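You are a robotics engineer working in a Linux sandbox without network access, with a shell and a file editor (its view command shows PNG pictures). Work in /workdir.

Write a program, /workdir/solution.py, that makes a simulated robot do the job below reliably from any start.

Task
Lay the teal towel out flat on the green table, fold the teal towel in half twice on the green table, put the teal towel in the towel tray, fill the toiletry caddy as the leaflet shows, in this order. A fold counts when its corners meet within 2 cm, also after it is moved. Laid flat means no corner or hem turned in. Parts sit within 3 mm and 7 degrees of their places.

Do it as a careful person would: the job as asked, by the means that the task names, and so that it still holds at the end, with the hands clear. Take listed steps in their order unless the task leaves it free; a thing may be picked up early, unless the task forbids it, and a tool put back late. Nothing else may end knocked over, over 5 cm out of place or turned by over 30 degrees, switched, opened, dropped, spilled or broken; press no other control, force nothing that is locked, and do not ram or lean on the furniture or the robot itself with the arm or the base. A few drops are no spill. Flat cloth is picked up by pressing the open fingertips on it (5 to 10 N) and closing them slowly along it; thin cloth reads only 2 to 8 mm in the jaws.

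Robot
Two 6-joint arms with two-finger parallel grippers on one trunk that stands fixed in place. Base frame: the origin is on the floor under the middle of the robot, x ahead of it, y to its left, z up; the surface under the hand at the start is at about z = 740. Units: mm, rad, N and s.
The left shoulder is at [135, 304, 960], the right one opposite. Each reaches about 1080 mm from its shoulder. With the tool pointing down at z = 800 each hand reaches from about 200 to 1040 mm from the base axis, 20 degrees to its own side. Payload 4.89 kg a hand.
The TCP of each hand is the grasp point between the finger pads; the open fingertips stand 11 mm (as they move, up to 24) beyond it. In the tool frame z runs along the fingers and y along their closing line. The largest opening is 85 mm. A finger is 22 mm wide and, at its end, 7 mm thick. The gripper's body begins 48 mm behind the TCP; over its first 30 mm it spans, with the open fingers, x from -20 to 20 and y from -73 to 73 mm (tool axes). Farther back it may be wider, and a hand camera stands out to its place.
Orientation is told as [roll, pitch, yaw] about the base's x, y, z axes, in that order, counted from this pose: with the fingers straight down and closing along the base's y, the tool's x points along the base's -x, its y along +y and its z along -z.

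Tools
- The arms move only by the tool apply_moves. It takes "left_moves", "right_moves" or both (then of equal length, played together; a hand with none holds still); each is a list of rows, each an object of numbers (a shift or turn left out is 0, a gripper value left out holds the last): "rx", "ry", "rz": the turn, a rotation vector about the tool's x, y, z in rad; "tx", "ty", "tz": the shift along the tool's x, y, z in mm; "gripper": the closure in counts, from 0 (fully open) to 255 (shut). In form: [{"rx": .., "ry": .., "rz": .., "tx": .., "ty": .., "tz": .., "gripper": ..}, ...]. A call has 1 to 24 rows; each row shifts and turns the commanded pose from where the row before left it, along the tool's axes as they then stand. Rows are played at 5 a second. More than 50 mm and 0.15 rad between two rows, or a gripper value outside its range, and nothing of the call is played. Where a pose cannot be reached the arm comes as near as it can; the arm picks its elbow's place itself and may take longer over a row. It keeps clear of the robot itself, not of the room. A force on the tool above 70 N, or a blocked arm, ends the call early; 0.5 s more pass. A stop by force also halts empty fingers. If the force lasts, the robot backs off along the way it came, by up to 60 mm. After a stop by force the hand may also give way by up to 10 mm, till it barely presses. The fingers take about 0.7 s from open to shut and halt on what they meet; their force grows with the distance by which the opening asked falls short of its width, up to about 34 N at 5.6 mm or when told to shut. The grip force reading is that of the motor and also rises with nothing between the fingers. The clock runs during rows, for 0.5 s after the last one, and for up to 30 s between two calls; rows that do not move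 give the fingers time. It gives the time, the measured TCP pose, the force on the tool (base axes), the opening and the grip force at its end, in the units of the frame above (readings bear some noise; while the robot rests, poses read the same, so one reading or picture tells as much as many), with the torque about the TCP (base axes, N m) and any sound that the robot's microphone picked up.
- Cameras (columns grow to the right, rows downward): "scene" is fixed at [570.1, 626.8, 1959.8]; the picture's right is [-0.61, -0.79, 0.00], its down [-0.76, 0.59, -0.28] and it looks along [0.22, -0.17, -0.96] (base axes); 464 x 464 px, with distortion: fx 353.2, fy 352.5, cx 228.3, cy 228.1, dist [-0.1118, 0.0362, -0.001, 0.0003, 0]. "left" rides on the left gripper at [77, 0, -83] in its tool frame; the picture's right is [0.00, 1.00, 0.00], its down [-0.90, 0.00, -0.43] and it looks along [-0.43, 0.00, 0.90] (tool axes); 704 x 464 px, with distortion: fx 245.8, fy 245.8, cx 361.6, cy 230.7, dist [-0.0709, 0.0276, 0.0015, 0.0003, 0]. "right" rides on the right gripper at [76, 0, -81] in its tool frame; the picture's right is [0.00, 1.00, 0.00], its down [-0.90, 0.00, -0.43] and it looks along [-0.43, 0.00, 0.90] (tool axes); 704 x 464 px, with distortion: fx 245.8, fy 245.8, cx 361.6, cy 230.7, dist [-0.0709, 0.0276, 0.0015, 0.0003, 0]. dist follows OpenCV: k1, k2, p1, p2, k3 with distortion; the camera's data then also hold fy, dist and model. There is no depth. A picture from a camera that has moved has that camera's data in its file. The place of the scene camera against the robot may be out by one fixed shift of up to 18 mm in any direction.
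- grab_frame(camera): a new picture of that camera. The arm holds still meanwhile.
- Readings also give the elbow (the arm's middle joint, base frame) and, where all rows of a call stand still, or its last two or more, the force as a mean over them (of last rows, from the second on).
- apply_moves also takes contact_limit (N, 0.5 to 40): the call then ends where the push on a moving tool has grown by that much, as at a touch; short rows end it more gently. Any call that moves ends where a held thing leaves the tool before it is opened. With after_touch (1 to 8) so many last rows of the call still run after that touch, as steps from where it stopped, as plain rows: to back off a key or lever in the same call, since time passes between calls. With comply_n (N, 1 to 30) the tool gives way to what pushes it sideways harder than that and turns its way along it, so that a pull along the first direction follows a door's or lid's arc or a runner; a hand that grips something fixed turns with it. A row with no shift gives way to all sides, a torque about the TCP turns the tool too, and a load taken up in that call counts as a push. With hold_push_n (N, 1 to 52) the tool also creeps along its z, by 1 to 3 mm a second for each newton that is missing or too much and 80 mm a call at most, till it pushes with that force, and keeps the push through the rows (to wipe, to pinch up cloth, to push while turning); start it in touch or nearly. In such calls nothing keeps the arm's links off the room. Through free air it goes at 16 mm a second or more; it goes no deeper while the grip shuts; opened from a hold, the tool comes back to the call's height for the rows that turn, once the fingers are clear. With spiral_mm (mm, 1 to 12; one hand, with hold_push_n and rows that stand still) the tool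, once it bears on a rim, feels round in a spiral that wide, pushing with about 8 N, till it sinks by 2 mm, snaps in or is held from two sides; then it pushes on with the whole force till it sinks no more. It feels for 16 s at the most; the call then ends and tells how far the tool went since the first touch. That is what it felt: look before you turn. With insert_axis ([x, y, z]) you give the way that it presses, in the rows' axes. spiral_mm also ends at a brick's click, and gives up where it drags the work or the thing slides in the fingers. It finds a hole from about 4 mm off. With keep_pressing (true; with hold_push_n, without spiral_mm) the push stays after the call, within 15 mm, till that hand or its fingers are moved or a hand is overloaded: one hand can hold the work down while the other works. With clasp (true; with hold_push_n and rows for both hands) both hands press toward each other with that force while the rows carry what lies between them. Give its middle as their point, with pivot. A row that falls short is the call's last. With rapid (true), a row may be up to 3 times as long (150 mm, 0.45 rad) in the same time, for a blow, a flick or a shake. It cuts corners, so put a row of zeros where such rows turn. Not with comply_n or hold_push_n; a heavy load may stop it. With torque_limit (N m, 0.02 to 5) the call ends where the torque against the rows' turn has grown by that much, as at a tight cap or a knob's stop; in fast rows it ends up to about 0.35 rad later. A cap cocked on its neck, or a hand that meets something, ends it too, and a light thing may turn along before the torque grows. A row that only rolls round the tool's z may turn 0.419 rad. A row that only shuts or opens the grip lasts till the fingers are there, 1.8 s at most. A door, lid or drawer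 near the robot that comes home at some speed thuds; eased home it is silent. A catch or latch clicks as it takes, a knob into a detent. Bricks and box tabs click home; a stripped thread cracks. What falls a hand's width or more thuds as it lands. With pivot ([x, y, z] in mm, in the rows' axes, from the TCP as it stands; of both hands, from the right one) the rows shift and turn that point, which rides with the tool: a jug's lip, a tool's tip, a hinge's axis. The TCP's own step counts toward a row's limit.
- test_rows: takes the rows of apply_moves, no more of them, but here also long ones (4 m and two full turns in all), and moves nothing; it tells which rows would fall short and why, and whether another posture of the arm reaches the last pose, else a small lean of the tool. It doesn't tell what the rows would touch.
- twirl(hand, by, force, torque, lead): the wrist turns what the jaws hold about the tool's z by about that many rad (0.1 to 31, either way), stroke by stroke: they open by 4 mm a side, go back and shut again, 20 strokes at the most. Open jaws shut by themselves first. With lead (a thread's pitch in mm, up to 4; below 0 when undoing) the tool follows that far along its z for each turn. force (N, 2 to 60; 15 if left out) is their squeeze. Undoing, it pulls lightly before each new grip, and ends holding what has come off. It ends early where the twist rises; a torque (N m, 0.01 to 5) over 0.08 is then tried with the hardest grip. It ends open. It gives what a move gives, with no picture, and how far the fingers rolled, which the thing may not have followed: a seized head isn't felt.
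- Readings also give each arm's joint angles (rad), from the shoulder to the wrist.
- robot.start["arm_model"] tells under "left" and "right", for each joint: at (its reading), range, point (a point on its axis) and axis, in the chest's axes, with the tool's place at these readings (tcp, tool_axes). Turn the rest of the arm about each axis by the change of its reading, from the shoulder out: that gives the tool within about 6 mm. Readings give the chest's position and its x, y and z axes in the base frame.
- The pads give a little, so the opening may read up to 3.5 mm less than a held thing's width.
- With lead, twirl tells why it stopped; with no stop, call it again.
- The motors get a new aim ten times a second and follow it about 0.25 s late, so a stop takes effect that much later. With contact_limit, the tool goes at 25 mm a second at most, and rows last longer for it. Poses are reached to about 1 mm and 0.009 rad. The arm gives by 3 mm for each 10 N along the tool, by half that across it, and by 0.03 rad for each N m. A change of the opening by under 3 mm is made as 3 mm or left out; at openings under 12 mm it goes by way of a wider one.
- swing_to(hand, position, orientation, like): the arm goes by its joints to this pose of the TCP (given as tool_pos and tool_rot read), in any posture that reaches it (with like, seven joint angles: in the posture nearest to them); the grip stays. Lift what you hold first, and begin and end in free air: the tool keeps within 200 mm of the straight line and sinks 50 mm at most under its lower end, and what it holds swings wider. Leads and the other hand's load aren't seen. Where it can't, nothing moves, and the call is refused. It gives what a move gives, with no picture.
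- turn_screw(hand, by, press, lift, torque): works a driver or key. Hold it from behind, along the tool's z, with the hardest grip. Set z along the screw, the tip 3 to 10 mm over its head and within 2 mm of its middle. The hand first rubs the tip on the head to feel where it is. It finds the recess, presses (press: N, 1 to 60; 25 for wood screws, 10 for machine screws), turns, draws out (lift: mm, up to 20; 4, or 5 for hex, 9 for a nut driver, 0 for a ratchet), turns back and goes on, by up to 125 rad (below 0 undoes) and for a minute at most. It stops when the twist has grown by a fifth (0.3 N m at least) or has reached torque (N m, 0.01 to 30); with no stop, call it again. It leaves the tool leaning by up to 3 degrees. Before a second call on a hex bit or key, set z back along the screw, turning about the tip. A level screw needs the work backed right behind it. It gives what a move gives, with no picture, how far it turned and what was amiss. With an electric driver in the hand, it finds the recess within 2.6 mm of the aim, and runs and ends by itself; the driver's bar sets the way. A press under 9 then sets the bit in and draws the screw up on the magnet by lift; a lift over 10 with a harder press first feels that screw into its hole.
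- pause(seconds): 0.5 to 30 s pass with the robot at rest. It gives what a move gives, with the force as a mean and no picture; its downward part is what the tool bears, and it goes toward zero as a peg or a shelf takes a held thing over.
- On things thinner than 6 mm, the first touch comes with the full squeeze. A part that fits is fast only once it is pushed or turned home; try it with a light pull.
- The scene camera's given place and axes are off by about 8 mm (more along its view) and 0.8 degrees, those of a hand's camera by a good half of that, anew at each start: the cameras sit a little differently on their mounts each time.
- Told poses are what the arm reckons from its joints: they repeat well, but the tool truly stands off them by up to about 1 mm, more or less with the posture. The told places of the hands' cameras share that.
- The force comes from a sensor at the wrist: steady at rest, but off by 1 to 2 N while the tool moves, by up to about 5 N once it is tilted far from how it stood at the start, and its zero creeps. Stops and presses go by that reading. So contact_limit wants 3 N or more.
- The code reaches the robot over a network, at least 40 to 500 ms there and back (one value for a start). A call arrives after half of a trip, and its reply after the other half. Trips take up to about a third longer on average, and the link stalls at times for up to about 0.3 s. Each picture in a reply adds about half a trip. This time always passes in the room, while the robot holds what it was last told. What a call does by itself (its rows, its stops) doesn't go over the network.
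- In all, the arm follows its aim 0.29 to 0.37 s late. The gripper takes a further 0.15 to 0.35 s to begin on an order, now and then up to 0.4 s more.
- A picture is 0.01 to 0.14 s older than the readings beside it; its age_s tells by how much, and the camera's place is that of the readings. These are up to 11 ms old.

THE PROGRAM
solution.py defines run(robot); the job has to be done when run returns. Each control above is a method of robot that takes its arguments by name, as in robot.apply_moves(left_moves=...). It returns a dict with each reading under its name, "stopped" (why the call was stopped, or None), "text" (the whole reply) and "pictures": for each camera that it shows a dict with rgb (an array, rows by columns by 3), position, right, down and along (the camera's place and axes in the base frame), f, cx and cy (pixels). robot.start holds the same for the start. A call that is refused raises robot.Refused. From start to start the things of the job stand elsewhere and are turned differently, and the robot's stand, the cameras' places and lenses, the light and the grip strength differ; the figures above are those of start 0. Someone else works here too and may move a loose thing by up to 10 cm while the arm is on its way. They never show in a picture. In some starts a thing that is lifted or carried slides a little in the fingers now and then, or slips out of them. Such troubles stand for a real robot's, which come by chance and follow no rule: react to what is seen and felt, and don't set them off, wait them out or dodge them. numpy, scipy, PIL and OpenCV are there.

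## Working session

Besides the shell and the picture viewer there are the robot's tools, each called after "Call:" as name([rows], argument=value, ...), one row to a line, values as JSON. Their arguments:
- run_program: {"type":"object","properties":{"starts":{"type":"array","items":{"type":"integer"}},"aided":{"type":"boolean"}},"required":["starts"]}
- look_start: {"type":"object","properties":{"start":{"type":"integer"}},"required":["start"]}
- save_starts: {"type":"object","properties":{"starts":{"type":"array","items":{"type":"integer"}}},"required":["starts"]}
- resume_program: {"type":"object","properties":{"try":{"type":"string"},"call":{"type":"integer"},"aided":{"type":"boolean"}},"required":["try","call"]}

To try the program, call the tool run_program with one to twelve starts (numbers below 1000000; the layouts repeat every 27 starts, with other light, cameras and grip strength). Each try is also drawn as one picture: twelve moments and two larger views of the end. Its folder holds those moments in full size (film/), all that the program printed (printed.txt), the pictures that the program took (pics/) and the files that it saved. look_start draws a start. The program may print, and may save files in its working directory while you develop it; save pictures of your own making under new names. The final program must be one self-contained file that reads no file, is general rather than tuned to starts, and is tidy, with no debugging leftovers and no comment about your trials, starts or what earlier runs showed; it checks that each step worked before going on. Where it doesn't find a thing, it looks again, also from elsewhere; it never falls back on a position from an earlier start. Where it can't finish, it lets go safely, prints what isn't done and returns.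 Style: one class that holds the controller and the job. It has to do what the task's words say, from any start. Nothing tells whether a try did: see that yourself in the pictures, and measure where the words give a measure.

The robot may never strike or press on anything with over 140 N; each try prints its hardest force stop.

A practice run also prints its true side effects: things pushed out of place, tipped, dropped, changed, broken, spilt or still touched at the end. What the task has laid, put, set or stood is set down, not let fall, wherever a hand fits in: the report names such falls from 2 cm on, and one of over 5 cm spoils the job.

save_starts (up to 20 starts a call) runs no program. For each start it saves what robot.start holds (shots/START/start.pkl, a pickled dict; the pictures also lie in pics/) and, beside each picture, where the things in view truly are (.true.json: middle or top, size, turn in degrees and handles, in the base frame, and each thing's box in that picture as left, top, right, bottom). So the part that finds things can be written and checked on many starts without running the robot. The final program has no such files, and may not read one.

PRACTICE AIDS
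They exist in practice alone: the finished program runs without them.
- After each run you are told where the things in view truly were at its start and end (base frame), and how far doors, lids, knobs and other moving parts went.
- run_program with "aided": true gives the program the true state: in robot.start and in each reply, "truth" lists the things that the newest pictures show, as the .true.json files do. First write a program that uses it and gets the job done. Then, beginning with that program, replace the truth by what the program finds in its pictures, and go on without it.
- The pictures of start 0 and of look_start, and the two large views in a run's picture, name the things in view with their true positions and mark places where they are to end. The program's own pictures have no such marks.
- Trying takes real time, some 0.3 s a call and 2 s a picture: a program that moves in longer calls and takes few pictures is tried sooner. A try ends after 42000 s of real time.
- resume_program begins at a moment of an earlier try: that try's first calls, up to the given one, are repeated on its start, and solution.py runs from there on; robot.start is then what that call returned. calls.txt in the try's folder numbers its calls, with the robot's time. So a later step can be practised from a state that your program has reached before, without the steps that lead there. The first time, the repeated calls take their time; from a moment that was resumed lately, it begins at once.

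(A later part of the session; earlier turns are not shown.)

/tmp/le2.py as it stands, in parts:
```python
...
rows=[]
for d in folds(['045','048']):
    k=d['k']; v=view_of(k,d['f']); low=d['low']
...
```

Call:
run_program(starts=[28,30,33,35,39,40,42,45,46,47,50,53], aided=true)

```text
start 28: the program ran to its end; ended at 1382 s after 487 calls; force stops 0; side effects: none; picture: runs/049_start28/film.png
truly, at the start (base frame, mm): teal towel middle [851.0, 278.0, 765.0], its own corners [[964.0, 280.0, 743.0], [827.0, 225.0, 742.0], [810.0, 155.0, 750.0], [864.0, 405.0, 777.0]], 26% lying open; green table top [993.0, 138.0, 740.0], turned -135.0 degrees; towel tray inside top [1042.0, 469.0, 746.0], turned -111.0 degrees; toiletry caddy middle [656.0, -51.0, 759.0], turned -134.0 degrees; shampoo bottle middle [670.0, 107.0, 787.0], turned -135.0 degrees; conditioner bottle middle [558.0, -5.0, 787.0], turned -135.0 degrees; shower gel bottle middle [600.0, 67.0, 787.0], turned 122.0 degrees; body lotion bottle middle [506.0, 14.0, 787.0], turned 58.0 degrees; soap dish middle [620.0, 156.0, 759.0], turned -135.0 degrees; lavender soap middle [571.0, 206.0, 758.0], turned -135.0 degrees; cotton bud pot middle [554.0, 105.0, 774.0], turned 158.0 degrees; pot lid middle [515.0, 150.0, 757.0], turned -135.0 degrees; lip balm tin middle [453.0, 126.0, 760.0], turned 142.0 degrees; toiletries board middle [615.0, 50.0, 744.0], turned -135.0 degrees
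truly, at the end (base frame, mm): teal towel middle [875.0, 201.0, 757.0], its own corners [[842.0, 392.0, 764.0], [868.0, 19.0, 763.0], [804.0, -7.0, 777.0], [879.0, 225.0, 743.0]], 31% lying open; green table top [993.0, 138.0, 740.0], turned -135.0 degrees; towel tray inside top [1042.0, 469.0, 746.0], turned -111.0 degrees; toiletry caddy middle [656.0, -51.0, 759.0], turned -134.0 degrees; shampoo bottle middle [670.0, 107.0, 787.0], turned -135.0 degrees; conditioner bottle middle [558.0, -5.0, 787.0], turned -135.0 degrees; shower gel bottle middle [600.0, 67.0, 787.0], turned 122.0 degrees; body lotion bottle middle [506.0, 14.0, 787.0], turned 58.0 degrees; soap dish middle [620.0, 156.0, 759.0], turned -135.0 degrees; lavender soap middle [571.0, 206.0, 758.0], turned -135.0 degrees; cotton bud pot middle [554.0, 105.0, 774.0], turned 158.0 degrees; pot lid middle [515.0, 150.0, 757.0], turned -135.0 degrees; lip balm tin middle [453.0, 126.0, 760.0], turned 142.0 degrees
Trying again: the towel slipped from the fingers.
RESULT flat t294
RESULT fold1 True box(208,300) t346 top-bottom [[4.0, 1.0], [-0.0, 6.0]]
RESULT fold2 True box(155,210) t436 max 19 (0,-10,5) (-1,-19,11) (-5,-12,17)
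RESULT gap seen 18.0 true 19
FAILED time

start 30: the program ran to its end; ended at 1467 s after 695 calls; force stops 0; side effects: none; picture: runs/049_start30/film.png
truly, at the start (base frame, mm): teal towel middle [887.0, 243.0, 764.0], its own corners [[1000.0, 244.0, 743.0], [863.0, 190.0, 742.0], [845.0, 120.0, 749.0], [907.0, 394.0, 746.0]], 26% lying open; green table top [1029.0, 103.0, 740.0], turned -135.0 degrees; towel tray inside top [1122.0, 451.0, 746.0], turned -159.0 degrees; toiletry caddy middle [708.0, -74.0, 759.0], turned -137.0 degrees; shampoo bottle middle [692.0, 60.0, 787.0], turned -137.0 degrees; conditioner bottle middle [576.0, -24.0, 787.0], turned -43.0 degrees; shower gel bottle middle [655.0, 14.0, 787.0], turned -96.0 degrees; body lotion bottle middle [528.0, 5.0, 787.0], turned -137.0 degrees; soap dish middle [645.0, 112.0, 759.0], turned -137.0 degrees; lavender soap middle [597.0, 163.0, 758.0], turned -137.0 degrees; cotton bud pot middle [587.0, 58.0, 774.0], turned -137.0 degrees; pot lid middle [539.0, 110.0, 757.0], turned -137.0 degrees; lip balm tin middle [504.0, 57.0, 760.0], turned -47.0 degrees; toiletries board middle [635.0, 5.0, 744.0], turned -137.0 degrees
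truly, at the end (base frame, mm): teal towel middle [1103.0, 481.0, 758.0], its own corners [[1002.0, 541.0, 752.0], [990.0, 525.0, 753.0], [988.0, 535.0, 761.0], [994.0, 537.0, 772.0]], 26% lying open; green table top [1029.0, 103.0, 740.0], turned -135.0 degrees; towel tray inside top [1122.0, 451.0, 746.0], turned -159.0 degrees; toiletry caddy middle [708.0, -74.0, 759.0], turned -137.0 degrees; shampoo bottle middle [785.0, -51.0, 797.0], turned -138.0 degrees; conditioner bottle middle [749.0, -84.0, 797.0], turned -138.0 degrees; shower gel bottle middle [714.0, -117.0, 797.0], turned -137.0 degrees; body lotion bottle middle [679.0, -148.0, 797.0], turned -139.0 degrees; soap dish middle [733.0, -14.0, 769.0], turned -137.0 degrees; lavender soap middle [734.0, -15.0, 781.0], turned -137.0 degrees; cotton bud pot middle [680.0, -64.0, 784.0], turned -140.0 degrees; pot lid middle [679.0, -65.0, 810.0], turned -139.0 degrees; lip balm tin middle [637.0, -103.0, 770.0], turned -50.0 degrees
RESULT flat t203
RESULT fold1 True box(211,304) t252 top-bottom [[6.0, -4.0], [4.0, -2.0]]
RESULT fold2 True box(153,206) t335 max 15 (-1,-6,8) (-6,-11,14) (1,2,21)
RESULT gap seen 18.8 true 19
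RESULT flat t640
RESULT fold1 True box(211,306) t689 top-bottom [[8.0, -0.0], [4.0, 2.0]]
RESULT fold2 True box(150,209) t773 max 17 (-7,-14,3) (-3,-17,10) (-5,-12,20)
RESULT gap seen 17.2 true 18
RESULT lifted D138 max 20 (-8,-17,3) (0,-20,9) (0,-16,12)
RESULT fold2T True box(155,206) t872 max 20 (-20,3,1) (-14,-6,9) (-8,-3,20)
RESULT towel done t876
RESULT misplaced [] t1461

start 33: the program ran to its end; ended at 1318 s after 452 calls; force stops 0; side effects: none; picture: runs/049_start33/film.png
truly, at the start (base frame, mm): teal towel middle [887.0, 243.0, 764.0], its own corners [[1000.0, 244.0, 743.0], [863.0, 190.0, 742.0], [845.0, 120.0, 749.0], [907.0, 394.0, 746.0]], 26% lying open; green table top [1029.0, 103.0, 740.0], turned -135.0 degrees; towel tray inside top [1107.0, 447.0, 746.0], turned -144.0 degrees; toiletry caddy middle [727.0, -62.0, 759.0], turned -135.0 degrees; shampoo bottle middle [694.0, 84.0, 787.0], turned -37.0 degrees; conditioner bottle middle [625.0, -30.0, 787.0], turned 155.0 degrees; shower gel bottle middle [649.0, 16.0, 787.0], turned -135.0 degrees; body lotion bottle middle [537.0, 1.0, 787.0], turned -6.0 degrees; soap dish middle [655.0, 121.0, 759.0], turned -135.0 degrees; lavender soap middle [606.0, 171.0, 758.0], turned -135.0 degrees; cotton bud pot middle [600.0, 65.0, 774.0], turned -135.0 degrees; pot lid middle [550.0, 115.0, 757.0], turned -135.0 degrees; lip balm tin middle [482.0, 37.0, 760.0], turned -28.0 degrees; toiletries board middle [651.0, 14.0, 744.0], turned -135.0 degrees
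truly, at the end (base frame, mm): teal towel middle [893.0, 191.0, 756.0], its own corners [[897.0, 149.0, 743.0], [987.0, 49.0, 743.0], [946.0, 74.0, 743.0], [801.0, 360.0, 743.0]], 34% lying open; green table top [1029.0, 103.0, 740.0], turned -135.0 degrees; towel tray inside top [1107.0, 447.0, 746.0], turned -144.0 degrees; toiletry caddy middle [727.0, -62.0, 759.0], turned -135.0 degrees; shampoo bottle middle [694.0, 87.0, 787.0], turned -36.0 degrees; conditioner bottle middle [625.0, -30.0, 787.0], turned 155.0 degrees; shower gel bottle middle [649.0, 16.0, 787.0], turned -135.0 degrees; body lotion bottle middle [537.0, 1.0, 787.0], turned -6.0 degrees; soap dish middle [655.0, 121.0, 759.0], turned -135.0 degrees; lavender soap middle [606.0, 170.0, 758.0], turned -135.0 degrees; cotton bud pot middle [600.0, 65.0, 774.0], turned -135.0 degrees; pot lid middle [550.0, 115.0, 757.0], turned -135.0 degrees; lip balm tin middle [482.0, 37.0, 760.0], turned -28.0 degrees
Trying again: the towel slipped from the fingers.
RESULT flat t506
RESULT fold1 True box(212,307) t562 top-bottom [[8.0, -5.0], [1.0, -4.0]]
RESULT fold2 True box(153,208) t660 max 12 (-8,-8,5) (-5,-11,11) (-4,0,17)
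RESULT gap seen 19.4 true 20
RESULT flat t933
RESULT fold1 True box(215,303) t994 top-bottom [[10.0, 8.0], [6.0, 16.0]]
RESULT fold2 False box(154,220) t1090 max 24 (24,0,0) (21,-10,7) (11,7,21)
RESULT fold2 False box(153,220) t1096 max 24 (24,0,0) (21,-10,7) (11,7,21)
Trying again: the towel slipped from the fingers.
FAILED time

start 35: the program ran to its end; ended at 2003 s after 803 calls; force stops 0; side effects: none; picture: runs/049_start35/film.png
truly, at the start (base frame, mm): teal towel middle [816.0, 455.0, 764.0], its own corners [[929.0, 456.0, 743.0], [792.0, 402.0, 742.0], [774.0, 332.0, 749.0], [836.0, 606.0, 746.0]], 26% lying open; green table top [958.0, 315.0, 740.0], turned -135.0 degrees; towel tray inside top [1064.0, 715.0, 746.0], turned -140.0 degrees; toiletry caddy middle [656.0, 150.0, 759.0], turned -135.0 degrees; shampoo bottle middle [634.0, 284.0, 787.0], turned -135.0 degrees; conditioner bottle middle [512.0, 190.0, 787.0], turned 63.0 degrees; shower gel bottle middle [578.0, 228.0, 787.0], turned -135.0 degrees; body lotion bottle middle [473.0, 221.0, 787.0], turned -135.0 degrees; soap dish middle [585.0, 333.0, 759.0], turned -135.0 degrees; lavender soap middle [535.0, 383.0, 758.0], turned -135.0 degrees; cotton bud pot middle [529.0, 277.0, 774.0], turned -135.0 degrees; pot lid middle [479.0, 327.0, 757.0], turned -135.0 degrees; lip balm tin middle [404.0, 283.0, 760.0], turned 127.0 degrees; toiletries board middle [580.0, 226.0, 744.0], turned -135.0 degrees
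truly, at the end (base frame, mm): teal towel middle [1037.0, 729.0, 759.0], its own corners [[913.0, 747.0, 764.0], [919.0, 749.0, 772.0], [919.0, 748.0, 750.0], [913.0, 738.0, 754.0]], 26% lying open; green table top [958.0, 315.0, 740.0], turned -135.0 degrees; towel tray inside top [1064.0, 715.0, 746.0], turned -140.0 degrees; toiletry caddy middle [656.0, 150.0, 759.0], turned -135.0 degrees; shampoo bottle middle [731.0, 176.0, 797.0], turned -134.0 degrees; conditioner bottle middle [698.0, 142.0, 797.0], turned -137.0 degrees; shower gel bottle middle [664.0, 108.0, 797.0], turned -136.0 degrees; body lotion bottle middle [630.0, 74.0, 797.0], turned -134.0 degrees; soap dish middle [679.0, 212.0, 769.0], turned -135.0 degrees; lavender soap middle [680.0, 212.0, 781.0], turned -135.0 degrees; cotton bud pot middle [627.0, 159.0, 784.0], turned -135.0 degrees; pot lid middle [627.0, 159.0, 810.0], turned -135.0 degrees; lip balm tin middle [587.0, 118.0, 770.0], turned 127.0 degrees
RESULT flat t222
RESULT fold1 True box(211,308) t279 top-bottom [[9.0, -5.0], [4.0, -1.0]]
RESULT fold2 True box(150,211) t374 max 11 (2,-9,6) (3,-7,14) (0,1,20)
RESULT gap seen 17.7 true 19
RESULT flat t591
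RESULT fold1 True box(210,308) t648 top-bottom [[1.0, -0.0], [-0.0, -4.0]]
Trying again: a corner of the towel is not where it should be.
RESULT fold1 False box(161,216) t742 top-bottom [[-6.0, 9.0], [-9.0, -11.0]]
RESULT fold1 False box(159,213) t749 top-bottom [[-6.0, 9.0], [-9.0, -11.0]]
RESULT flat t1152
RESULT fold1 True box(209,311) t1207 top-bottom [[15.0, -2.0], [8.0, 1.0]]
RESULT fold2 True box(152,209) t1307 max 13 (0,-11,3) (4,-13,14) (-1,-7,22)
RESULT gap seen 13.4 true 13
RESULT lifted D148 max 15 (1,-12,3) (6,-14,9) (4,-9,10)
RESULT fold2T True box(155,214) t1426 max 13 (-11,3,4) (-5,-4,14) (1,-1,22)
RESULT towel done t1432
RESULT misplaced [] t1996

start 39: the program ran to its end; ended at 2061 s after 863 calls; force stops 0; side effects: none; picture: runs/049_start39/film.png
truly, at the start (base frame, mm): teal towel middle [851.0, 278.0, 764.0], its own corners [[964.0, 280.0, 743.0], [827.0, 225.0, 742.0], [810.0, 155.0, 749.0], [872.0, 429.0, 746.0]], 26% lying open; green table top [993.0, 138.0, 740.0], turned -135.0 degrees; towel tray inside top [1104.0, 468.0, 746.0], turned -163.0 degrees; toiletry caddy middle [726.0, 9.0, 759.0], turned 47.0 degrees; shampoo bottle middle [670.0, 107.0, 787.0], turned -135.0 degrees; conditioner bottle middle [578.0, -52.0, 787.0], turned -100.0 degrees; shower gel bottle middle [614.0, 51.0, 787.0], turned -135.0 degrees; body lotion bottle middle [507.0, 21.0, 787.0], turned 30.0 degrees; soap dish middle [620.0, 156.0, 759.0], turned -135.0 degrees; lavender soap middle [571.0, 206.0, 758.0], turned -135.0 degrees; cotton bud pot middle [564.0, 100.0, 774.0], turned -135.0 degrees; pot lid middle [515.0, 150.0, 757.0], turned -135.0 degrees; lip balm tin middle [463.0, 105.0, 760.0], turned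 67.0 degrees; toiletries board middle [615.0, 49.0, 744.0], turned -135.0 degrees
truly, at the end (base frame, mm): teal towel middle [1082.0, 489.0, 757.0], its own corners [[970.0, 551.0, 761.0], [980.0, 556.0, 768.0], [983.0, 553.0, 749.0], [973.0, 545.0, 755.0]], 27% lying open; green table top [993.0, 138.0, 740.0], turned -135.0 degrees; towel tray inside top [1104.0, 468.0, 746.0], turned -163.0 degrees; toiletry caddy middle [726.0, 9.0, 759.0], turned 48.0 degrees; shampoo bottle middle [652.0, -21.0, 797.0], turned 48.0 degrees; conditioner bottle middle [684.0, 15.0, 797.0], turned 48.0 degrees; shower gel bottle middle [717.0, 51.0, 797.0], turned 48.0 degrees; body lotion bottle middle [749.0, 86.0, 797.0], turned 47.0 degrees; soap dish middle [620.0, 156.0, 759.0], turned -135.0 degrees; lavender soap middle [571.0, 206.0, 758.0], turned -135.0 degrees; cotton bud pot middle [564.0, 100.0, 774.0], turned -135.0 degrees; pot lid middle [515.0, 150.0, 757.0], turned -135.0 degrees; lip balm tin middle [794.0, 45.0, 770.0], turned 68.0 degrees
RESULT flat t207
Trying again: the towel slipped from the fingers.
RESULT flat t481
RESULT fold1 True box(213,304) t534 top-bottom [[13.0, -9.0], [6.0, -1.0]]
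RESULT fold2 True box(155,209) t623 max 20 (0,-4,6) (-12,-11,12) (1,5,21)
RESULT gap seen 21.4 true 22
RESULT flat t850
RESULT fold1 True box(210,310) t903 top-bottom [[13.0, -3.0], [8.0, 1.0]]
RESULT fold2 True box(155,208) t995 max 20 (3,-4,6) (-6,-12,12) (3,6,16)
RESULT gap seen 21.5 true 22
RESULT flat t1304
RESULT fold1 True box(210,304) t1355 top-bottom [[8.0, 1.0], [-1.0, 6.0]]
RESULT fold2 True box(154,211) t1442 max 13 (-1,-9,6) (0,-13,12) (-1,-6,18)
RESULT gap seen 13.4 true 13
RESULT lifted D148 max 17 (-1,-13,3) (3,-17,8) (4,-9,11)
RESULT fold2T True box(150,211) t1543 max 13 (-13,-1,6) (-11,-8,12) (0,-4,19)
RESULT towel done t1548
FAILED the cotton bud pot was not found

start 40: the program ran to its end; ended at 1874 s after 830 calls; force stops 0; side effects: none; picture: runs/049_start40/film.png
truly, at the start (base frame, mm): teal towel middle [816.0, 455.0, 764.0], its own corners [[929.0, 456.0, 743.0], [792.0, 402.0, 742.0], [774.0, 332.0, 749.0], [836.0, 606.0, 746.0]], 26% lying open; green table top [958.0, 315.0, 740.0], turned -135.0 degrees; towel tray inside top [1056.0, 699.0, 746.0], turned -130.0 degrees; toiletry caddy middle [656.0, 150.0, 759.0], turned -135.0 degrees; shampoo bottle middle [634.0, 284.0, 787.0], turned -135.0 degrees; conditioner bottle middle [426.0, 168.0, 755.0], turned -54.0 degrees; shower gel bottle middle [578.0, 228.0, 787.0], turned -135.0 degrees; body lotion bottle middle [543.0, 182.0, 787.0], turned 100.0 degrees; soap dish middle [585.0, 333.0, 759.0], turned -135.0 degrees; lavender soap middle [535.0, 383.0, 758.0], turned -135.0 degrees; cotton bud pot middle [529.0, 277.0, 774.0], turned -135.0 degrees; pot lid middle [474.0, 338.0, 757.0], turned -75.0 degrees; lip balm tin middle [431.0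, 257.0, 760.0], turned 171.0 degrees; toiletries board middle [580.0, 226.0, 744.0], turned -135.0 degrees
truly, at the end (base frame, mm): teal towel middle [1024.0, 709.0, 758.0], its own corners [[901.0, 704.0, 768.0], [899.0, 700.0, 763.0], [901.0, 698.0, 756.0], [908.0, 710.0, 749.0]], 26% lying open; green table top [958.0, 315.0, 740.0], turned -135.0 degrees; towel tray inside top [1056.0, 699.0, 746.0], turned -130.0 degrees; toiletry caddy middle [656.0, 150.0, 759.0], turned -135.0 degrees; shampoo bottle middle [731.0, 176.0, 797.0], turned -134.0 degrees; conditioner bottle middle [698.0, 142.0, 797.0], turned -135.0 degrees; shower gel bottle middle [664.0, 108.0, 797.0], turned -136.0 degrees; body lotion bottle middle [631.0, 74.0, 797.0], turned -136.0 degrees; soap dish middle [679.0, 211.0, 769.0], turned -135.0 degrees; lavender soap middle [677.0, 211.0, 781.0], turned -135.0 degrees; cotton bud pot middle [626.0, 159.0, 784.0], turned -134.0 degrees; pot lid middle [627.0, 158.0, 810.0], turned -74.0 degrees; lip balm tin middle [585.0, 118.0, 770.0], turned 171.0 degrees
RESULT flat t253
RESULT fold1 False box(210,312) t301 top-bottom [[11.0, -4.0], [4.0, -3.0]]
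RESULT fold1 False box(210,310) t306 top-bottom [[11.0, -4.0], [4.0, -3.0]]
Trying again: the towel slipped from the fingers.
RESULT flat t510
RESULT fold1 True box(207,302) t562 top-bottom [[7.0, 3.0], [-1.0, 6.0]]
RESULT fold2 True box(150,214) t656 max 19 (7,-14,6) (14,-13,10) (2,-9,18)
RESULT gap seen 17.9 true 19
RESULT flat t1074
RESULT fold1 True box(210,307) t1125 top-bottom [[5.0, -5.0], [-0.0, -1.0]]
RESULT fold2 True box(152,210) t1211 max 18 (0,-13,6) (-1,-18,13) (-2,-15,18)
RESULT gap seen 16.1 true 18
RESULT lifted D148 max 21 (1,-15,4) (1,-21,8) (2,-18,12)
RESULT fold2T True box(150,214) t1313 max 14 (-13,4,7) (-13,1,14) (-9,-1,19)
RESULT towel done t1318
RESULT misplaced [] t1868

start 42: the program ran to its end; ended at 601 s after 258 calls; force stops 0; side effects: none; picture: runs/049_start42/film.png
truly, at the start (base frame, mm): teal towel middle [887.0, 243.0, 764.0], its own corners [[1000.0, 244.0, 743.0], [863.0, 190.0, 742.0], [845.0, 120.0, 749.0], [907.0, 394.0, 746.0]], 26% lying open; green table top [1029.0, 103.0, 740.0], turned -135.0 degrees; towel tray inside top [1115.0, 446.0, 746.0], turned -162.0 degrees; toiletry caddy middle [763.0, -48.0, 759.0], turned -145.0 degrees; shampoo bottle middle [685.0, 39.0, 787.0], turned 114.0 degrees; conditioner bottle middle [578.0, -51.0, 787.0], turned -107.0 degrees; shower gel bottle middle [625.0, -13.0, 787.0], turned 1.0 degrees; body lotion bottle middle [549.0, 31.0, 787.0], turned -157.0 degrees; soap dish middle [649.0, 116.0, 759.0], turned -137.0 degrees; lavender soap middle [582.0, 155.0, 758.0], turned 118.0 degrees; cotton bud pot middle [591.0, 62.0, 774.0], turned -137.0 degrees; pot lid middle [543.0, 113.0, 757.0], turned -137.0 degrees; lip balm tin middle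 [485.0, 59.0, 760.0], turned -137.0 degrees; toiletries board middle [640.0, 10.0, 744.0], turned -137.0 degrees
truly, at the end (base frame, mm): teal towel middle [1093.0, 474.0, 757.0], its own corners [[995.0, 540.0, 769.0], [980.0, 531.0, 761.0], [981.0, 531.0, 755.0], [987.0, 532.0, 749.0]], 27% lying open; green table top [1029.0, 103.0, 740.0], turned -135.0 degrees; towel tray inside top [1115.0, 446.0, 746.0], turned -162.0 degrees; toiletry caddy middle [763.0, -48.0, 759.0], turned -145.0 degrees; shampoo bottle middle [685.0, 39.0, 787.0], turned 114.0 degrees; conditioner bottle middle [578.0, -51.0, 787.0], turned -107.0 degrees; shower gel bottle middle [625.0, -13.0, 787.0], turned 1.0 degrees; body lotion bottle middle [549.0, 31.0, 787.0], turned -157.0 degrees; soap dish middle [649.0, 116.0, 759.0], turned -137.0 degrees; lavender soap middle [582.0, 155.0, 758.0], turned 118.0 degrees; cotton bud pot middle [591.0, 62.0, 774.0], turned -137.0 degrees; pot lid middle [543.0, 113.0, 757.0], turned -137.0 degrees; lip balm tin middle [485.0, 59.0, 760.0], turned -137.0 degrees
RESULT flat t201
RESULT fold1 True box(209,306) t249 top-bottom [[11.0, 0.0], [8.0, 4.0]]
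RESULT fold2 True box(153,208) t333 max 13 (1,-5,6) (-4,-10,10) (0,3,18)
RESULT gap seen 17.5 true 17
RESULT lifted D144 max 13 (2,-8,4) (7,0,8) (0,-11,9)
RESULT fold2T True box(150,207) t428 max 17 (-5,-4,6) (-6,-4,12) (11,0,20)
RESULT towel done t432
FAILED the shampoo was not found

start 45: the program ran to its end; ended at 1330 s after 468 calls; force stops 0; side effects: none; picture: runs/049_start45/film.png
truly, at the start (base frame, mm): teal towel middle [816.0, 455.0, 764.0], its own corners [[929.0, 457.0, 743.0], [792.0, 402.0, 742.0], [774.0, 332.0, 749.0], [836.0, 606.0, 746.0]], 26% lying open; green table top [958.0, 315.0, 740.0], turned -135.0 degrees; towel tray inside top [1056.0, 618.0, 746.0], turned -154.0 degrees; toiletry caddy middle [656.0, 150.0, 759.0], turned -135.0 degrees; shampoo bottle middle [634.0, 284.0, 787.0], turned -135.0 degrees; conditioner bottle middle [523.0, 172.0, 787.0], turned -135.0 degrees; shower gel bottle middle [582.0, 241.0, 787.0], turned -173.0 degrees; body lotion bottle middle [473.0, 221.0, 787.0], turned -135.0 degrees; soap dish middle [585.0, 333.0, 759.0], turned -135.0 degrees; lavender soap middle [500.0, 371.0, 758.0], turned -156.0 degrees; cotton bud pot middle [529.0, 277.0, 774.0], turned -135.0 degrees; pot lid middle [470.0, 301.0, 757.0], turned 59.0 degrees; lip balm tin middle [407.0, 252.0, 760.0], turned -51.0 degrees; toiletries board middle [580.0, 226.0, 744.0], turned -135.0 degrees
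truly, at the end (base frame, mm): teal towel middle [874.0, 390.0, 754.0], its own corners [[827.0, 208.0, 751.0], [833.0, 220.0, 743.0], [854.0, 510.0, 743.0], [832.0, 497.0, 747.0]], 30% lying open; green table top [958.0, 315.0, 740.0], turned -135.0 degrees; towel tray inside top [1056.0, 618.0, 746.0], turned -154.0 degrees; toiletry caddy middle [656.0, 150.0, 759.0], turned -135.0 degrees; shampoo bottle middle [634.0, 284.0, 787.0], turned -135.0 degrees; conditioner bottle middle [523.0, 172.0, 787.0], turned -135.0 degrees; shower gel bottle middle [582.0, 241.0, 787.0], turned -173.0 degrees; body lotion bottle middle [473.0, 221.0, 787.0], turned -135.0 degrees; soap dish middle [585.0, 333.0, 759.0], turned -135.0 degrees; lavender soap middle [500.0, 371.0, 758.0], turned -156.0 degrees; cotton bud pot middle [529.0, 277.0, 774.0], turned -135.0 degrees; pot lid middle [470.0, 301.0, 757.0], turned 59.0 degrees; lip balm tin middle [407.0, 252.0, 760.0], turned -51.0 degrees
RESULT flat t255
RESULT fold1 True box(209,309) t312 top-bottom [[14.0, -4.0], [8.0, 1.0]]
RESULT fold2 True box(147,211) t412 max 13 (6,-1,5) (4,0,13) (4,11,18)
RESULT gap seen 21.8 true 21
RESULT flat t972
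RESULT fold1 True box(209,307) t1027 top-bottom [[16.0, -6.0], [4.0, 7.0]]
RESULT fold2 True box(148,214) t1121 max 16 (5,-2,6) (13,-1,9) (11,11,16)
RESULT gap seen 26.4 true 25
FAILED time

start 46: the program ran to its end; ended at 1875 s after 845 calls; force stops 0; side effects: none; picture: runs/049_start46/film.png
truly, at the start (base frame, mm): teal towel middle [816.0, 455.0, 764.0], its own corners [[929.0, 456.0, 743.0], [792.0, 402.0, 742.0], [774.0, 332.0, 749.0], [836.0, 606.0, 746.0]], 26% lying open; green table top [958.0, 315.0, 740.0], turned -135.0 degrees; towel tray inside top [1054.0, 677.0, 746.0], turned -141.0 degrees; toiletry caddy middle [658.0, 150.0, 759.0], turned -133.0 degrees; shampoo bottle middle [619.0, 261.0, 787.0], turned 6.0 degrees; conditioner bottle middle [515.0, 167.0, 787.0], turned -136.0 degrees; shower gel bottle middle [564.0, 237.0, 787.0], turned -66.0 degrees; body lotion bottle middle [462.0, 191.0, 787.0], turned 87.0 degrees; soap dish middle [580.0, 327.0, 759.0], turned -136.0 degrees; lavender soap middle [511.0, 372.0, 758.0], turned 121.0 degrees; cotton bud pot middle [523.0, 272.0, 774.0], turned -136.0 degrees; pot lid middle [475.0, 323.0, 757.0], turned -136.0 degrees; lip balm tin middle [444.0, 272.0, 760.0], turned 149.0 degrees; toiletries board middle [573.0, 221.0, 744.0], turned -136.0 degrees
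truly, at the end (base frame, mm): teal towel middle [1023.0, 690.0, 758.0], its own corners [[899.0, 697.0, 756.0], [904.0, 707.0, 750.0], [904.0, 708.0, 767.0], [899.0, 701.0, 761.0]], 26% lying open; green table top [958.0, 315.0, 740.0], turned -135.0 degrees; towel tray inside top [1054.0, 677.0, 746.0], turned -141.0 degrees; toiletry caddy middle [658.0, 150.0, 759.0], turned -133.0 degrees; shampoo bottle middle [733.0, 178.0, 797.0], turned -132.0 degrees; conditioner bottle middle [700.0, 142.0, 797.0], turned -135.0 degrees; shower gel bottle middle [668.0, 108.0, 797.0], turned -134.0 degrees; body lotion bottle middle [634.0, 73.0, 797.0], turned -137.0 degrees; soap dish middle [680.0, 212.0, 769.0], turned -133.0 degrees; lavender soap middle [680.0, 213.0, 781.0], turned 46.0 degrees; cotton bud pot middle [629.0, 157.0, 784.0], turned -134.0 degrees; pot lid middle [630.0, 157.0, 810.0], turned -180.0 degrees; lip balm tin middle [589.0, 116.0, 770.0], turned -165.0 degrees
RESULT flat t212
RESULT fold1 True box(212,306) t260 top-bottom [[8.0, -6.0], [3.0, -7.0]]
RESULT fold2 True box(151,209) t349 max 12 (-6,-7,5) (-1,-8,11) (2,2,20)
RESULT gap seen 22.7 true 23
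RESULT flat t550
RESULT fold1 True box(211,309) t599 top-bottom [[8.0, -6.0], [4.0, -4.0]]
RESULT fold2 True box(153,210) t684 max 16 (8,8,0) (-1,-3,7) (6,11,13)
RESULT gap seen 23.3 true 21
Trying again: the towel slipped from the fingers.
RESULT flat t1081
RESULT fold1 True box(208,308) t1132 top-bottom [[5.0, 1.0], [-0.0, -0.0]]
RESULT fold2 True box(153,209) t1220 max 12 (-2,-11,5) (-1,-12,11) (1,-6,17)
RESULT gap seen 15.0 true 16
RESULT lifted D148 max 15 (-3,-14,3) (-1,-15,9) (4,-9,11)
RESULT fold2T True box(153,213) t1324 max 12 (-11,4,6) (-8,1,11) (1,-1,17)
RESULT towel done t1341
RESULT faced body lotion 27 yaw -4.0
RESULT misplaced [] t1868

start 47: the program ran to its end; ended at 1339 s after 524 calls; force stops 0; side effects: none; picture: runs/049_start47/film.png
truly, at the start (base frame, mm): teal towel middle [887.0, 243.0, 764.0], its own corners [[1000.0, 244.0, 743.0], [863.0, 190.0, 742.0], [845.0, 120.0, 750.0], [903.0, 384.0, 761.0]], 26% lying open; green table top [1029.0, 103.0, 740.0], turned -135.0 degrees; towel tray inside top [1095.0, 436.0, 746.0], turned -113.0 degrees; toiletry caddy middle [721.0, -70.0, 759.0], turned -137.0 degrees; shampoo bottle middle [703.0, 64.0, 787.0], turned -137.0 degrees; conditioner bottle middle [588.0, -44.0, 787.0], turned -137.0 degrees; shower gel bottle middle [416.0, 26.0, 755.0], turned 132.0 degrees; body lotion bottle middle [523.0, -12.0, 787.0], turned -132.0 degrees; soap dish middle [655.0, 115.0, 759.0], turned -137.0 degrees; lavender soap middle [669.0, 18.0, 758.0], turned -62.0 degrees; cotton bud pot middle [598.0, 61.0, 774.0], turned -137.0 degrees; pot lid middle [550.0, 112.0, 757.0], turned -137.0 degrees; lip balm tin middle [518.0, 63.0, 760.0], turned -165.0 degrees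; toiletries board middle [647.0, 9.0, 744.0], turned -137.0 degrees
truly, at the end (base frame, mm): teal towel middle [856.0, 204.0, 743.0], its own corners [[610.0, 224.0, 744.0], [923.0, -40.0, 745.0], [1097.0, 161.0, 747.0], [804.0, 451.0, 743.0]], 95% lying open; green table top [1029.0, 103.0, 740.0], turned -135.0 degrees; towel tray inside top [1096.0, 439.0, 746.0], turned -114.0 degrees; toiletry caddy middle [721.0, -70.0, 759.0], turned -137.0 degrees; shampoo bottle middle [703.0, 64.0, 787.0], turned -137.0 degrees; conditioner bottle middle [588.0, -44.0, 787.0], turned -137.0 degrees; shower gel bottle middle [416.0, 26.0, 755.0], turned 132.0 degrees; body lotion bottle middle [523.0, -12.0, 787.0], turned -132.0 degrees; soap dish middle [655.0, 115.0, 759.0], turned -137.0 degrees; lavender soap middle [669.0, 18.0, 758.0], turned -62.0 degrees; cotton bud pot middle [598.0, 61.0, 774.0], turned -137.0 degrees; pot lid middle [550.0, 112.0, 757.0], turned -137.0 degrees; lip balm tin middle [518.0, 63.0, 760.0], turned -165.0 degrees
Trying again: the fingers did not catch the towel.
RESULT MOVED #53 towel tray inside [1.0, 3.0, 0.0]
RESULT MOVED #53 towel tray [1.0, 3.0, 0.0]
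RESULT flat t318
RESULT fold1 True box(211,306) t364 top-bottom [[17.0, -1.0], [8.0, 1.0]]
RESULT fold2 True box(153,210) t452 max 18 (-1,-1,6) (-3,-8,12) (4,9,23)
RESULT gap seen 22.2 true 22
RESULT flat t1045
RESULT fold1 True box(211,307) t1095 top-bottom [[15.0, -9.0], [9.0, 1.0]]
RESULT fold2 True box(153,208) t1179 max 13 (-8,-9,3) (-9,-9,13) (-1,1,16)
RESULT gap seen 22.8 true 23
FAILED time

start 50: the program ran to its end; ended at 1985 s after 913 calls; force stops 0; side effects: none; picture: runs/049_start50/film.png
truly, at the start (base frame, mm): teal towel middle [816.0, 455.0, 764.0], its own corners [[929.0, 456.0, 743.0], [792.0, 402.0, 742.0], [774.0, 332.0, 749.0], [836.0, 606.0, 746.0]], 26% lying open; green table top [958.0, 315.0, 740.0], turned -135.0 degrees; towel tray inside top [1072.0, 635.0, 746.0], turned -147.0 degrees; toiletry caddy middle [656.0, 150.0, 759.0], turned -135.0 degrees; shampoo bottle middle [630.0, 274.0, 787.0], turned 149.0 degrees; conditioner bottle middle [593.0, 222.0, 787.0], turned 15.0 degrees; shower gel bottle middle [447.0, 212.0, 787.0], turned -42.0 degrees; body lotion bottle middle [426.0, 293.0, 787.0], turned -151.0 degrees; soap dish middle [585.0, 333.0, 759.0], turned -135.0 degrees; lavender soap middle [535.0, 383.0, 758.0], turned -135.0 degrees; cotton bud pot middle [510.0, 243.0, 774.0], turned -137.0 degrees; pot lid middle [503.0, 317.0, 757.0], turned -57.0 degrees; lip balm tin middle [392.0, 246.0, 757.0], turned 146.0 degrees; toiletries board middle [580.0, 226.0, 744.0], turned -135.0 degrees
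truly, at the end (base frame, mm): teal towel middle [1047.0, 653.0, 757.0], its own corners [[935.0, 687.0, 768.0], [924.0, 679.0, 764.0], [925.0, 683.0, 758.0], [930.0, 690.0, 751.0]], 27% lying open; green table top [958.0, 315.0, 740.0], turned -135.0 degrees; towel tray inside top [1072.0, 635.0, 746.0], turned -147.0 degrees; toiletry caddy middle [656.0, 150.0, 759.0], turned -135.0 degrees; shampoo bottle middle [732.0, 177.0, 797.0], turned -135.0 degrees; conditioner bottle middle [699.0, 142.0, 797.0], turned -133.0 degrees; shower gel bottle middle [665.0, 108.0, 797.0], turned -136.0 degrees; body lotion bottle middle [630.0, 74.0, 797.0], turned -133.0 degrees; soap dish middle [585.0, 333.0, 759.0], turned -135.0 degrees; lavender soap middle [535.0, 383.0, 758.0], turned -135.0 degrees; cotton bud pot middle [510.0, 243.0, 774.0], turned -137.0 degrees; pot lid middle [503.0, 318.0, 757.0], turned -57.0 degrees; lip balm tin middle [405.0, 236.0, 758.0], turned 145.0 degrees
RESULT flat t410
RESULT fold1 True box(209,309) t459 top-bottom [[14.0, -3.0], [8.0, 4.0]]
RESULT fold2 True box(150,211) t551 max 14 (12,-5,6) (8,-6,11) (6,8,18)
RESULT gap seen 21.1 true 21
RESULT flat t833
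RESULT fold1 True box(209,308) t884 top-bottom [[4.0, -2.0], [1.0, -2.0]]
RESULT fold2 True box(153,210) t972 max 22 (-8,-18,3) (-8,-20,8) (-11,-18,15)
RESULT gap seen 21.1 true 22
RESULT flat t1219
RESULT fold1 True box(207,306) t1263 top-bottom [[3.0, -1.0], [-0.0, 1.0]]
RESULT fold2 True box(154,208) t1350 max 17 (-1,-8,6) (-6,-16,12) (-7,-7,17)
RESULT gap seen 16.5 true 17
RESULT lifted D148 max 18 (0,-8,3) (-3,-18,6) (-4,-8,8)
RESULT fold2T True box(150,205) t1445 max 14 (-8,1,7) (-12,3,13) (1,6,17)
RESULT towel done t1449
RESULT faced shower gel 27 yaw -1.0
RESULT nudge lip balm tin
FAILED the lip balm tin did not go into its place

start 53: the program ran to its end; ended at 1336 s after 519 calls; force stops 0; side effects: none; picture: runs/049_start53/film.png
truly, at the start (base frame, mm): teal towel middle [816.0, 455.0, 764.0], its own corners [[929.0, 456.0, 743.0], [792.0, 402.0, 742.0], [774.0, 332.0, 749.0], [836.0, 606.0, 746.0]], 26% lying open; green table top [958.0, 315.0, 740.0], turned -135.0 degrees; towel tray inside top [1081.0, 692.0, 746.0], turned -143.0 degrees; toiletry caddy middle [656.0, 150.0, 759.0], turned -135.0 degrees; shampoo bottle middle [634.0, 284.0, 787.0], turned -135.0 degrees; conditioner bottle middle [495.0, 97.0, 755.0], turned -37.0 degrees; shower gel bottle middle [578.0, 228.0, 787.0], turned -135.0 degrees; body lotion bottle middle [462.0, 205.0, 787.0], turned 77.0 degrees; soap dish middle [585.0, 333.0, 759.0], turned -135.0 degrees; lavender soap middle [535.0, 383.0, 758.0], turned -135.0 degrees; cotton bud pot middle [486.0, 341.0, 774.0], turned 41.0 degrees; pot lid middle [443.0, 298.0, 757.0], turned 148.0 degrees; lip balm tin middle [414.0, 238.0, 760.0], turned 131.0 degrees; toiletries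 board middle [580.0, 226.0, 744.0], turned -135.0 degrees
truly, at the end (base frame, mm): teal towel middle [878.0, 389.0, 752.0], its own corners [[822.0, 483.0, 743.0], [886.0, 529.0, 743.0], [848.0, 238.0, 743.0], [834.0, 196.0, 750.0]], 32% lying open; green table top [958.0, 315.0, 740.0], turned -135.0 degrees; towel tray inside top [1081.0, 692.0, 746.0], turned -143.0 degrees; toiletry caddy middle [656.0, 150.0, 759.0], turned -135.0 degrees; shampoo bottle middle [634.0, 284.0, 787.0], turned -135.0 degrees; conditioner bottle middle [495.0, 97.0, 755.0], turned -37.0 degrees; shower gel bottle middle [578.0, 228.0, 787.0], turned -135.0 degrees; body lotion bottle middle [462.0, 205.0, 787.0], turned 77.0 degrees; soap dish middle [585.0, 333.0, 759.0], turned -135.0 degrees; lavender soap middle [535.0, 383.0, 758.0], turned -135.0 degrees; cotton bud pot middle [486.0, 341.0, 774.0], turned 41.0 degrees; pot lid middle [443.0, 298.0, 757.0], turned 148.0 degrees; lip balm tin middle [414.0, 238.0, 760.0], turned 131.0 degrees
Trying again: the towel slipped from the fingers.
RESULT flat t569
Trying again: the fingers did not catch the towel.
RESULT flat t601
RESULT fold1 True box(212,309) t649 top-bottom [[16.0, -10.0], [9.0, -2.0]]
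RESULT fold2 True box(148,211) t738 max 14 (6,-4,7) (2,-4,12) (-1,8,20)
RESULT gap seen 19.0 true 20
RESULT flat t1036
RESULT fold1 True box(212,306) t1084 top-bottom [[10.0, 6.0], [6.0, 13.0]]
Trying again: a corner of the towel is not where it should be.
RESULT fold1 False box(134,227) t1178 top-bottom [[-12.0, 1.0], [11.0, -11.0]]
RESULT fold1 False box(126,224) t1183 top-bottom [[-12.0, 1.0], [11.0, -11.0]]
FAILED time
```

```bash
cd /workdir; python3 dev/f2.py 049 | cut -c1-200; python3 dev/f3.py 049; sed -i "s/folds(\['045','048'\])/folds(sys.argv[1:])/" /tmp/le2.py; python3 /tmp/le2.py 049
```

```text
049_28  f1 held  3  1 free  0  5 | clamp  3  1 free  1 -1 | R o 8.4 l22 | drawn   1  -9 | 2-1   0 -10  3-4   4  -7  top-low  -3 -10 | 3-L 17 -31 | max 19
049_30  f1 held  6 -4 free  4 -3 | clamp  5 -6 free  4 -4 | R o 7.7 l22 | drawn  -2  -6 | 2-1  -1  -7  3-4  -7 -14  top-low  -2  -2 | 3-L  9 -28 | max 16
049_30  f1 held  9  0 free  4  2 | clamp  7 -4 free  3  1 | R o10.1 l22 | drawn  -5 -15 | 2-1  -7 -14  3-4   3  -5  top-low   0  -8 | 3-L 20 -27 | max 17
049_33  f1 held  7 -5 free  1 -4 | clamp  5 -8 free  1 -4 | R o 8.0 l22 | drawn  -7  -9 | 2-1  -8  -8  3-4  -1 -10  top-low  -0  -1 | 3-L 11 -32 | max 11
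049_33  f1 held 10  8 free  6 17 | clamp  8  7 free  4 16 | R o 8.0 l22 | drawn  25   4 | 2-1  24   0  3-4  10 -17  top-low   4  -2 | 3-L 14 -32 | max 24
049_35  f1 held  9 -5 free  3  0 | clamp 10 -7 free  4 -1 | R o 6.1 l30 | drawn   3  -9 | 2-1   2  -9  3-4   3  -8  top-low   0   2 | 3-L 18 -26 | max 10
049_35  f1 held 14 -2 free  9  1 | clamp 14 -5 free  9  0 | R o 7.6 l30 | drawn   2 -11 | 2-1   0 -11  3-4   6  -6  top-low   1  -4 | 3-L 22 -23 | max 14
049_39  f1 held 13 -9 free  6 -1 | clamp 13-12 free  7 -1 | R o10.8 l22 | drawn   1  -5 | 2-1   0  -5  3-4 -13 -15  top-low  -6  -1 | 3-L  5 -28 | max 20
049_39  f1 held 13 -3 free  7  0 | clamp 13 -8 free  8  1 | R o 8.4 l22 | drawn   2  -4 | 2-1   2  -4  3-4  -9 -17  top-low  -4  -2 | 3-L 11 -29 | max 19
049_39  f1 held  8  1 free -1  5 | clamp  7 -4 free -1  5 | R o11.5 l22 | drawn   0  -9 | 2-1   0  -9  3-4   1  -7  top-low  -0  -4 | 3-L 15 -28 | max 12
049_40  f1 held  7  3 free  0  6 | clamp  6  0 free -2  5 | R o 7.6 l28 | drawn   8 -11 | 2-1   7 -14  3-4  12  -4  top-low   4  -4 | 3-L 27 -25 | max 19
049_40  f1 held  5 -5 free  0 -2 | clamp  3 -8 free -1 -3 | R o10.0 l30 | drawn   2 -12 | 2-1   0 -13  3-4   1  -4  top-low  -2 -10 | 3-L 16 -28 | max 19
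049_42  f1 held 11  0 free  8  3 | clamp 11 -3 free  8  1 | R o 7.6 l22 | drawn   1  -5 | 2-1   1  -5  3-4  -4 -13  top-low  -2  -1 | 3-L 15 -28 | max 14
049_45  f1 held 14 -5 free  8  1 | clamp 14 -7 free  9  0 | R o 6.9 l33 | drawn   5   0 | 2-1   5  -2  3-4   0 -11  top-low   2   6 | 3-L 19 -24 | max 13
049_45  f1 held 16 -6 free  5  7 | clamp 15-11 free  5  7 | R o 6.9 l30 | drawn   5  -1 | 2-1   5  -2  3-4   2 -12  top-low  10   6 | 3-L 25 -31 | max 16
049_46  f1 held  8 -6 free  2 -7 | clamp  9 -9 free  2 -6 | R o 7.4 l30 | drawn  -6  -8 | 2-1  -6  -7  3-4  -3 -11  top-low   4   1 | 3-L 10 -30 | max 13
049_46  f1 held  9 -5 free  5 -4 | clamp  9-10 free  4 -4 | R o 5.9 l28 | drawn  -5  -7 | 2-1  -8  -7  3-4  -7 -14  top-low  -2   0 | 3-L 10 -33 | max 16
049_46  f1 held  5  1 free  0  0 | clamp  4 -3 free  0 -2 | R o11.7 l30 | drawn  -1 -11 | 2-1  -2 -11  3-4  -1  -6  top-low   2  -4 | 3-L 20 -27 | max 12
049_47  f1 held 17 -1 free  8  2 | clamp 14 -7 free 10  2 | R o 7.8 l22 | drawn  -1  -2 | 2-1  -1  -1  3-4  -7 -17  top-low   2   0 | 3-L 16 -30 | max 18
049_47  f1 held 15 -9 free  9  1 | clamp 13-10 free 10  1 | R o 7.1 l22 | drawn  -7  -8 | 2-1  -9  -9  3-4  -8 -10  top-low  -2   0 | 3-L  5 -26 | max 13
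049_50  f1 held 15 -3 free  8  3 | clamp 14 -7 free  8  2 | R o 7.6 l30 | drawn  12  -3 | 2-1  12  -5  3-4   1 -14  top-low   2   4 | 3-L 16 -26 | max 14
049_50  f1 held  4 -2 free  1 -2 | clamp  4 -5 free  1 -5 | R o 6.8 l30 | drawn  -5 -20 | 2-1  -8 -18  3-4   3  -2  top-low  -6 -10 | 3-L 20 -24 | max 22
049_50  f1 held  2 -2 free  0  2 | clamp  3 -2 free  0  1 | R o 6.4 l30 | drawn  -1  -8 | 2-1  -1  -8  3-4   0  -9  top-low  -6  -8 | 3-L 12 -32 | max 17
049_53  f1 held 15-10 free  9 -3 | clamp 14-12 free  8 -2 | R o 6.5 l31 | drawn   7  -2 | 2-1   7  -3  3-4   3 -12  top-low  -3   4 | 3-L 18 -24 | max 14
[  9.   -3.    4.5   1.    9.   -7.    4.    0.    7.6  28.    1.   -8.    0.   -7.5   0.5 -10.5  -0.5  -1.2  16.  -28.   15.6]
[4.3 4.  3.4 4.7 4.2 4.3 3.8 4.5 1.6 4.1 6.8 5.1 7.2 4.4 5.9 4.3 3.5 4.7 5.5 2.9 3.5]
049_30  D138   4  16  -2   2   2  -2  -0   4 | change   2   1  -2  -2   2   2   5   4 | max 17 18 20 20 at [ -92. -124.]
049_35  D148  -2  12  -2   1   2  -1  -4   5 | change   2  -4  -1  -4   1   4   5   4 | max 14 16 15 12 at [ -96. -117.]
049_39  D148   0  10   0   2   0  -2  -1   6 | change   1   2  -3  -1   3   1   6   4 | max 12 17 17 13 at [ -98. -118.]
049_40  D148   0  16   0   3  -0  -3  -2   1 | change   1  -3  -2  -3   2   3   4   3 | max 19 19 21 14 at [ -98. -119.]
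049_42  D144   2   8   2   2  -2  -2   2  10 | change  -3  -1  -3  -2   3   2   2   6 | max 14 13 14 18 at [ -96. -122.]
049_46  D148   1  12  -1   0   1  -0   2   6 | change   2  -2  -1  -2   1   2   2   5 | max 12 12 15 13 at [-104. -115.]
049_50  D148   4  12   3   4  -3  -4  -3   5 | change   1  -3  -1  -2   1   2   2   6 | max 17 19 18 13 at [ -96. -120.]
[ 0.9 -2.2 -2.  -2.1  2.   2.1  3.7  4.2]
[1.7 1.9 0.8 0.8 0.8 0.8 1.6 1.2]
049_28  true -2.3 old -3.2 hem -1.7 side -1.1 err -5  4 lead  -9 | held du   9  -0 skew   3 | tips  18 24,  -8 26 end du 10  3 | fin R   3   1 L  -0   5
049_30  true -0.2 old -2.0 hem  0.1 side -1.1 err -2 -2 lead  -1 | held du   5   3 skew  -1 | tips  19 21,  -7 24 end du  6  9 | fin R   6  -4 L   4  -3
049_30  true  3.3 old -3.7 hem -0.1 side -0.8 err -2 -2 lead   0 | held du   5   0 skew  19 | tips  15 21,  -8 24 end du  8  4 | fin R   9  -1 L   4   2
049_33  true  0.6 old -3.3 hem -0.2 side -0.7 err -3 -0 lead  -3 | held du   8  -2 skew   1 | tips  18 24,  -9 25 end du 11  4 | fin R   7  -5 L   1  -4
049_35  true  0.2 old -2.5 hem -0.3 side -0.1 err -3  0 lead   8 | held du   5  -2 skew  11 | tips  16 25, -11 26 end du 11  6 | fin R   9  -5 L   3  -0
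049_35  true  1.4 old -3.7 hem -1.4 side -1.2 err -3 -1 lead  -4 | held du   4   6 skew   7 | tips  11 29,  -7 25 end du  4  9 | fin R   1  -0 L  -0  -5
049_35  true  1.3 old -2.7 hem -0.0 side -0.1 err  0 -1 lead  -7 | held du  10   2 skew  -0 | tips  17 23,  -5 25 end du 15 11 | fin R  14  -2 L   9   1
049_39  true -0.6 old  0.2 hem  0.2 side -0.3 err -0 -2 lead   4 | held du  -0   0 skew   1 | tips  17 21,  -8 23 end du  7  8 | fin R  13  -9 L   6  -1
049_39  true  0.0 old  0.1 hem  0.1 side  0.0 err -0 -2 lead  -5 | held du   3   0 skew  -5 | tips  21 22,  -6 24 end du 10 10 | fin R  13  -3 L   7   0
049_39  true  4.6 old  0.1 hem  0.1 side -1.1 err -0 -2 lead -12 | held du   8  -3 skew  10 | tips  18 22,  -5 24 end du 10  2 | fin R   8   0 L  -1   5
049_40  true  0.4 old -2.5 hem -0.4 side -1.2 err -4 -2 lead   0 | held du   3   0 skew   4 | tips  14 24, -10 24 end du  4  5 | fin R  11  -3 L   4  -3
049_40  true  3.3 old  0.3 hem  0.3 side -0.1 err -1 -1 lead -11 | held du   9  -0 skew   4 | tips  16 21,  -7 25 end du 12  5 | fin R   7   3 L   0   6
049_40  true  0.6 old -2.7 hem -0.5 side -0.6 err -0 -1 lead   1 | held du   6   5 skew   8 | tips  16 25,  -6 25 end du 10 10 | fin R   5  -5 L  -0  -2
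049_42  true  0.0 old -2.6 hem -0.7 side -1.3 err -1 -0 lead   1 | held du   4   3 skew   0 | tips  17 28,  -9 26 end du  9  9 | fin R  11   0 L   8   3
049_45  true  1.9 old -3.2 hem -0.5 side -0.8 err -0 -3 lead  -4 | held du   5   2 skew   8 | tips  17 21,  -5 22 end du  6 10 | fin R  14  -5 L   8   1
049_45  true  4.2 old -4.3 hem -0.1 side  0.3 err -1 -2 lead -32 | held du  20  17 skew -16 | tips  19 21,  -2 24 end du 12 11 | fin R  16  -7 L   6   7
049_46  true  1.9 old -3.7 hem -0.5 side -0.8 err -2 -0 lead  -3 | held du  13   4 skew   9 | tips  14 25,  -6 24 end du 12 10 | fin R   8  -6 L   2  -7
049_46  true  0.2 old -2.8 hem -0.5 side -0.3 err -3 -0 lead   0 | held du   5   5 skew   5 | tips  14 26,  -8 25 end du  5 10 | fin R   9  -5 L   5  -4
049_46  true  0.8 old -2.9 hem -0.7 side  0.1 err -2  0 lead  -1 | held du   3   2 skew   5 | tips  13 27,  -9 26 end du  7  8 | fin R   5   1 L   0   0
049_47  true -0.4 old -2.1 hem -0.1 side -0.4 err -2  0 lead   4 | held du   4   1 skew   2 | tips  20 23,  -7 26 end du  9  9 | fin R  17  -1 L   8   2
049_47  true  0.6 old -2.4 hem  0.0 side -0.4 err -0 -1 lead   0 | held du  13   1 skew   4 | tips  21 21,  -7 24 end du 17 10 | fin R  15  -9 L   9   1
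049_50  true  1.4 old -3.2 hem -0.3 side -0.4 err -1  1 lead  -7 | held du   5   5 skew   4 | tips  15 25,  -6 26 end du  7  9 | fin R  15  -3 L   8   3
049_50  true  0.2 old -2.3 hem -0.2 side  0.1 err -2  0 lead  -5 | held du   4   5 skew   0 | tips  17 23,  -8 25 end du  7 11 | fin R   4  -2 L   1  -2
049_50  true  1.0 old  0.4 hem  0.4 side  0.4 err -0  0 lead  18 | held du  -8 -11 skew  25 | tips  10 21, -10 25 end du  1  5 | fin R   2  -2 L   0   2
049_53  true  1.7 old  0.2 hem  0.2 side -0.1 err -2 -1 lead  -5 | held du  12   1 skew   5 | tips  24 20,  -7 24 end du 20 13 | fin R  15 -10 L   9  -3
049_53  true  0.4 old -0.2 hem -0.4 side -0.6 err -2 -3 lead  -6 | held du  12   8 skew  -3 | tips  15 21,  -7 22 end du  8  8 | fin R  10   5 L   6  12
[ 1.  -2.1 -0.3 -0.5 -1.6 -0.8 -3.   6.3  1.9  4.2 16.6 23.1 -7.2 24.7  9.2  8.   9.5 -3.   4.1  0.6]
[1.5 1.5 0.5 0.5 1.2 1.4 8.3 5.1 4.6 7.5 3.  2.3 1.7 1.1 4.  2.7 4.5 3.7 3.4 4.1]
```

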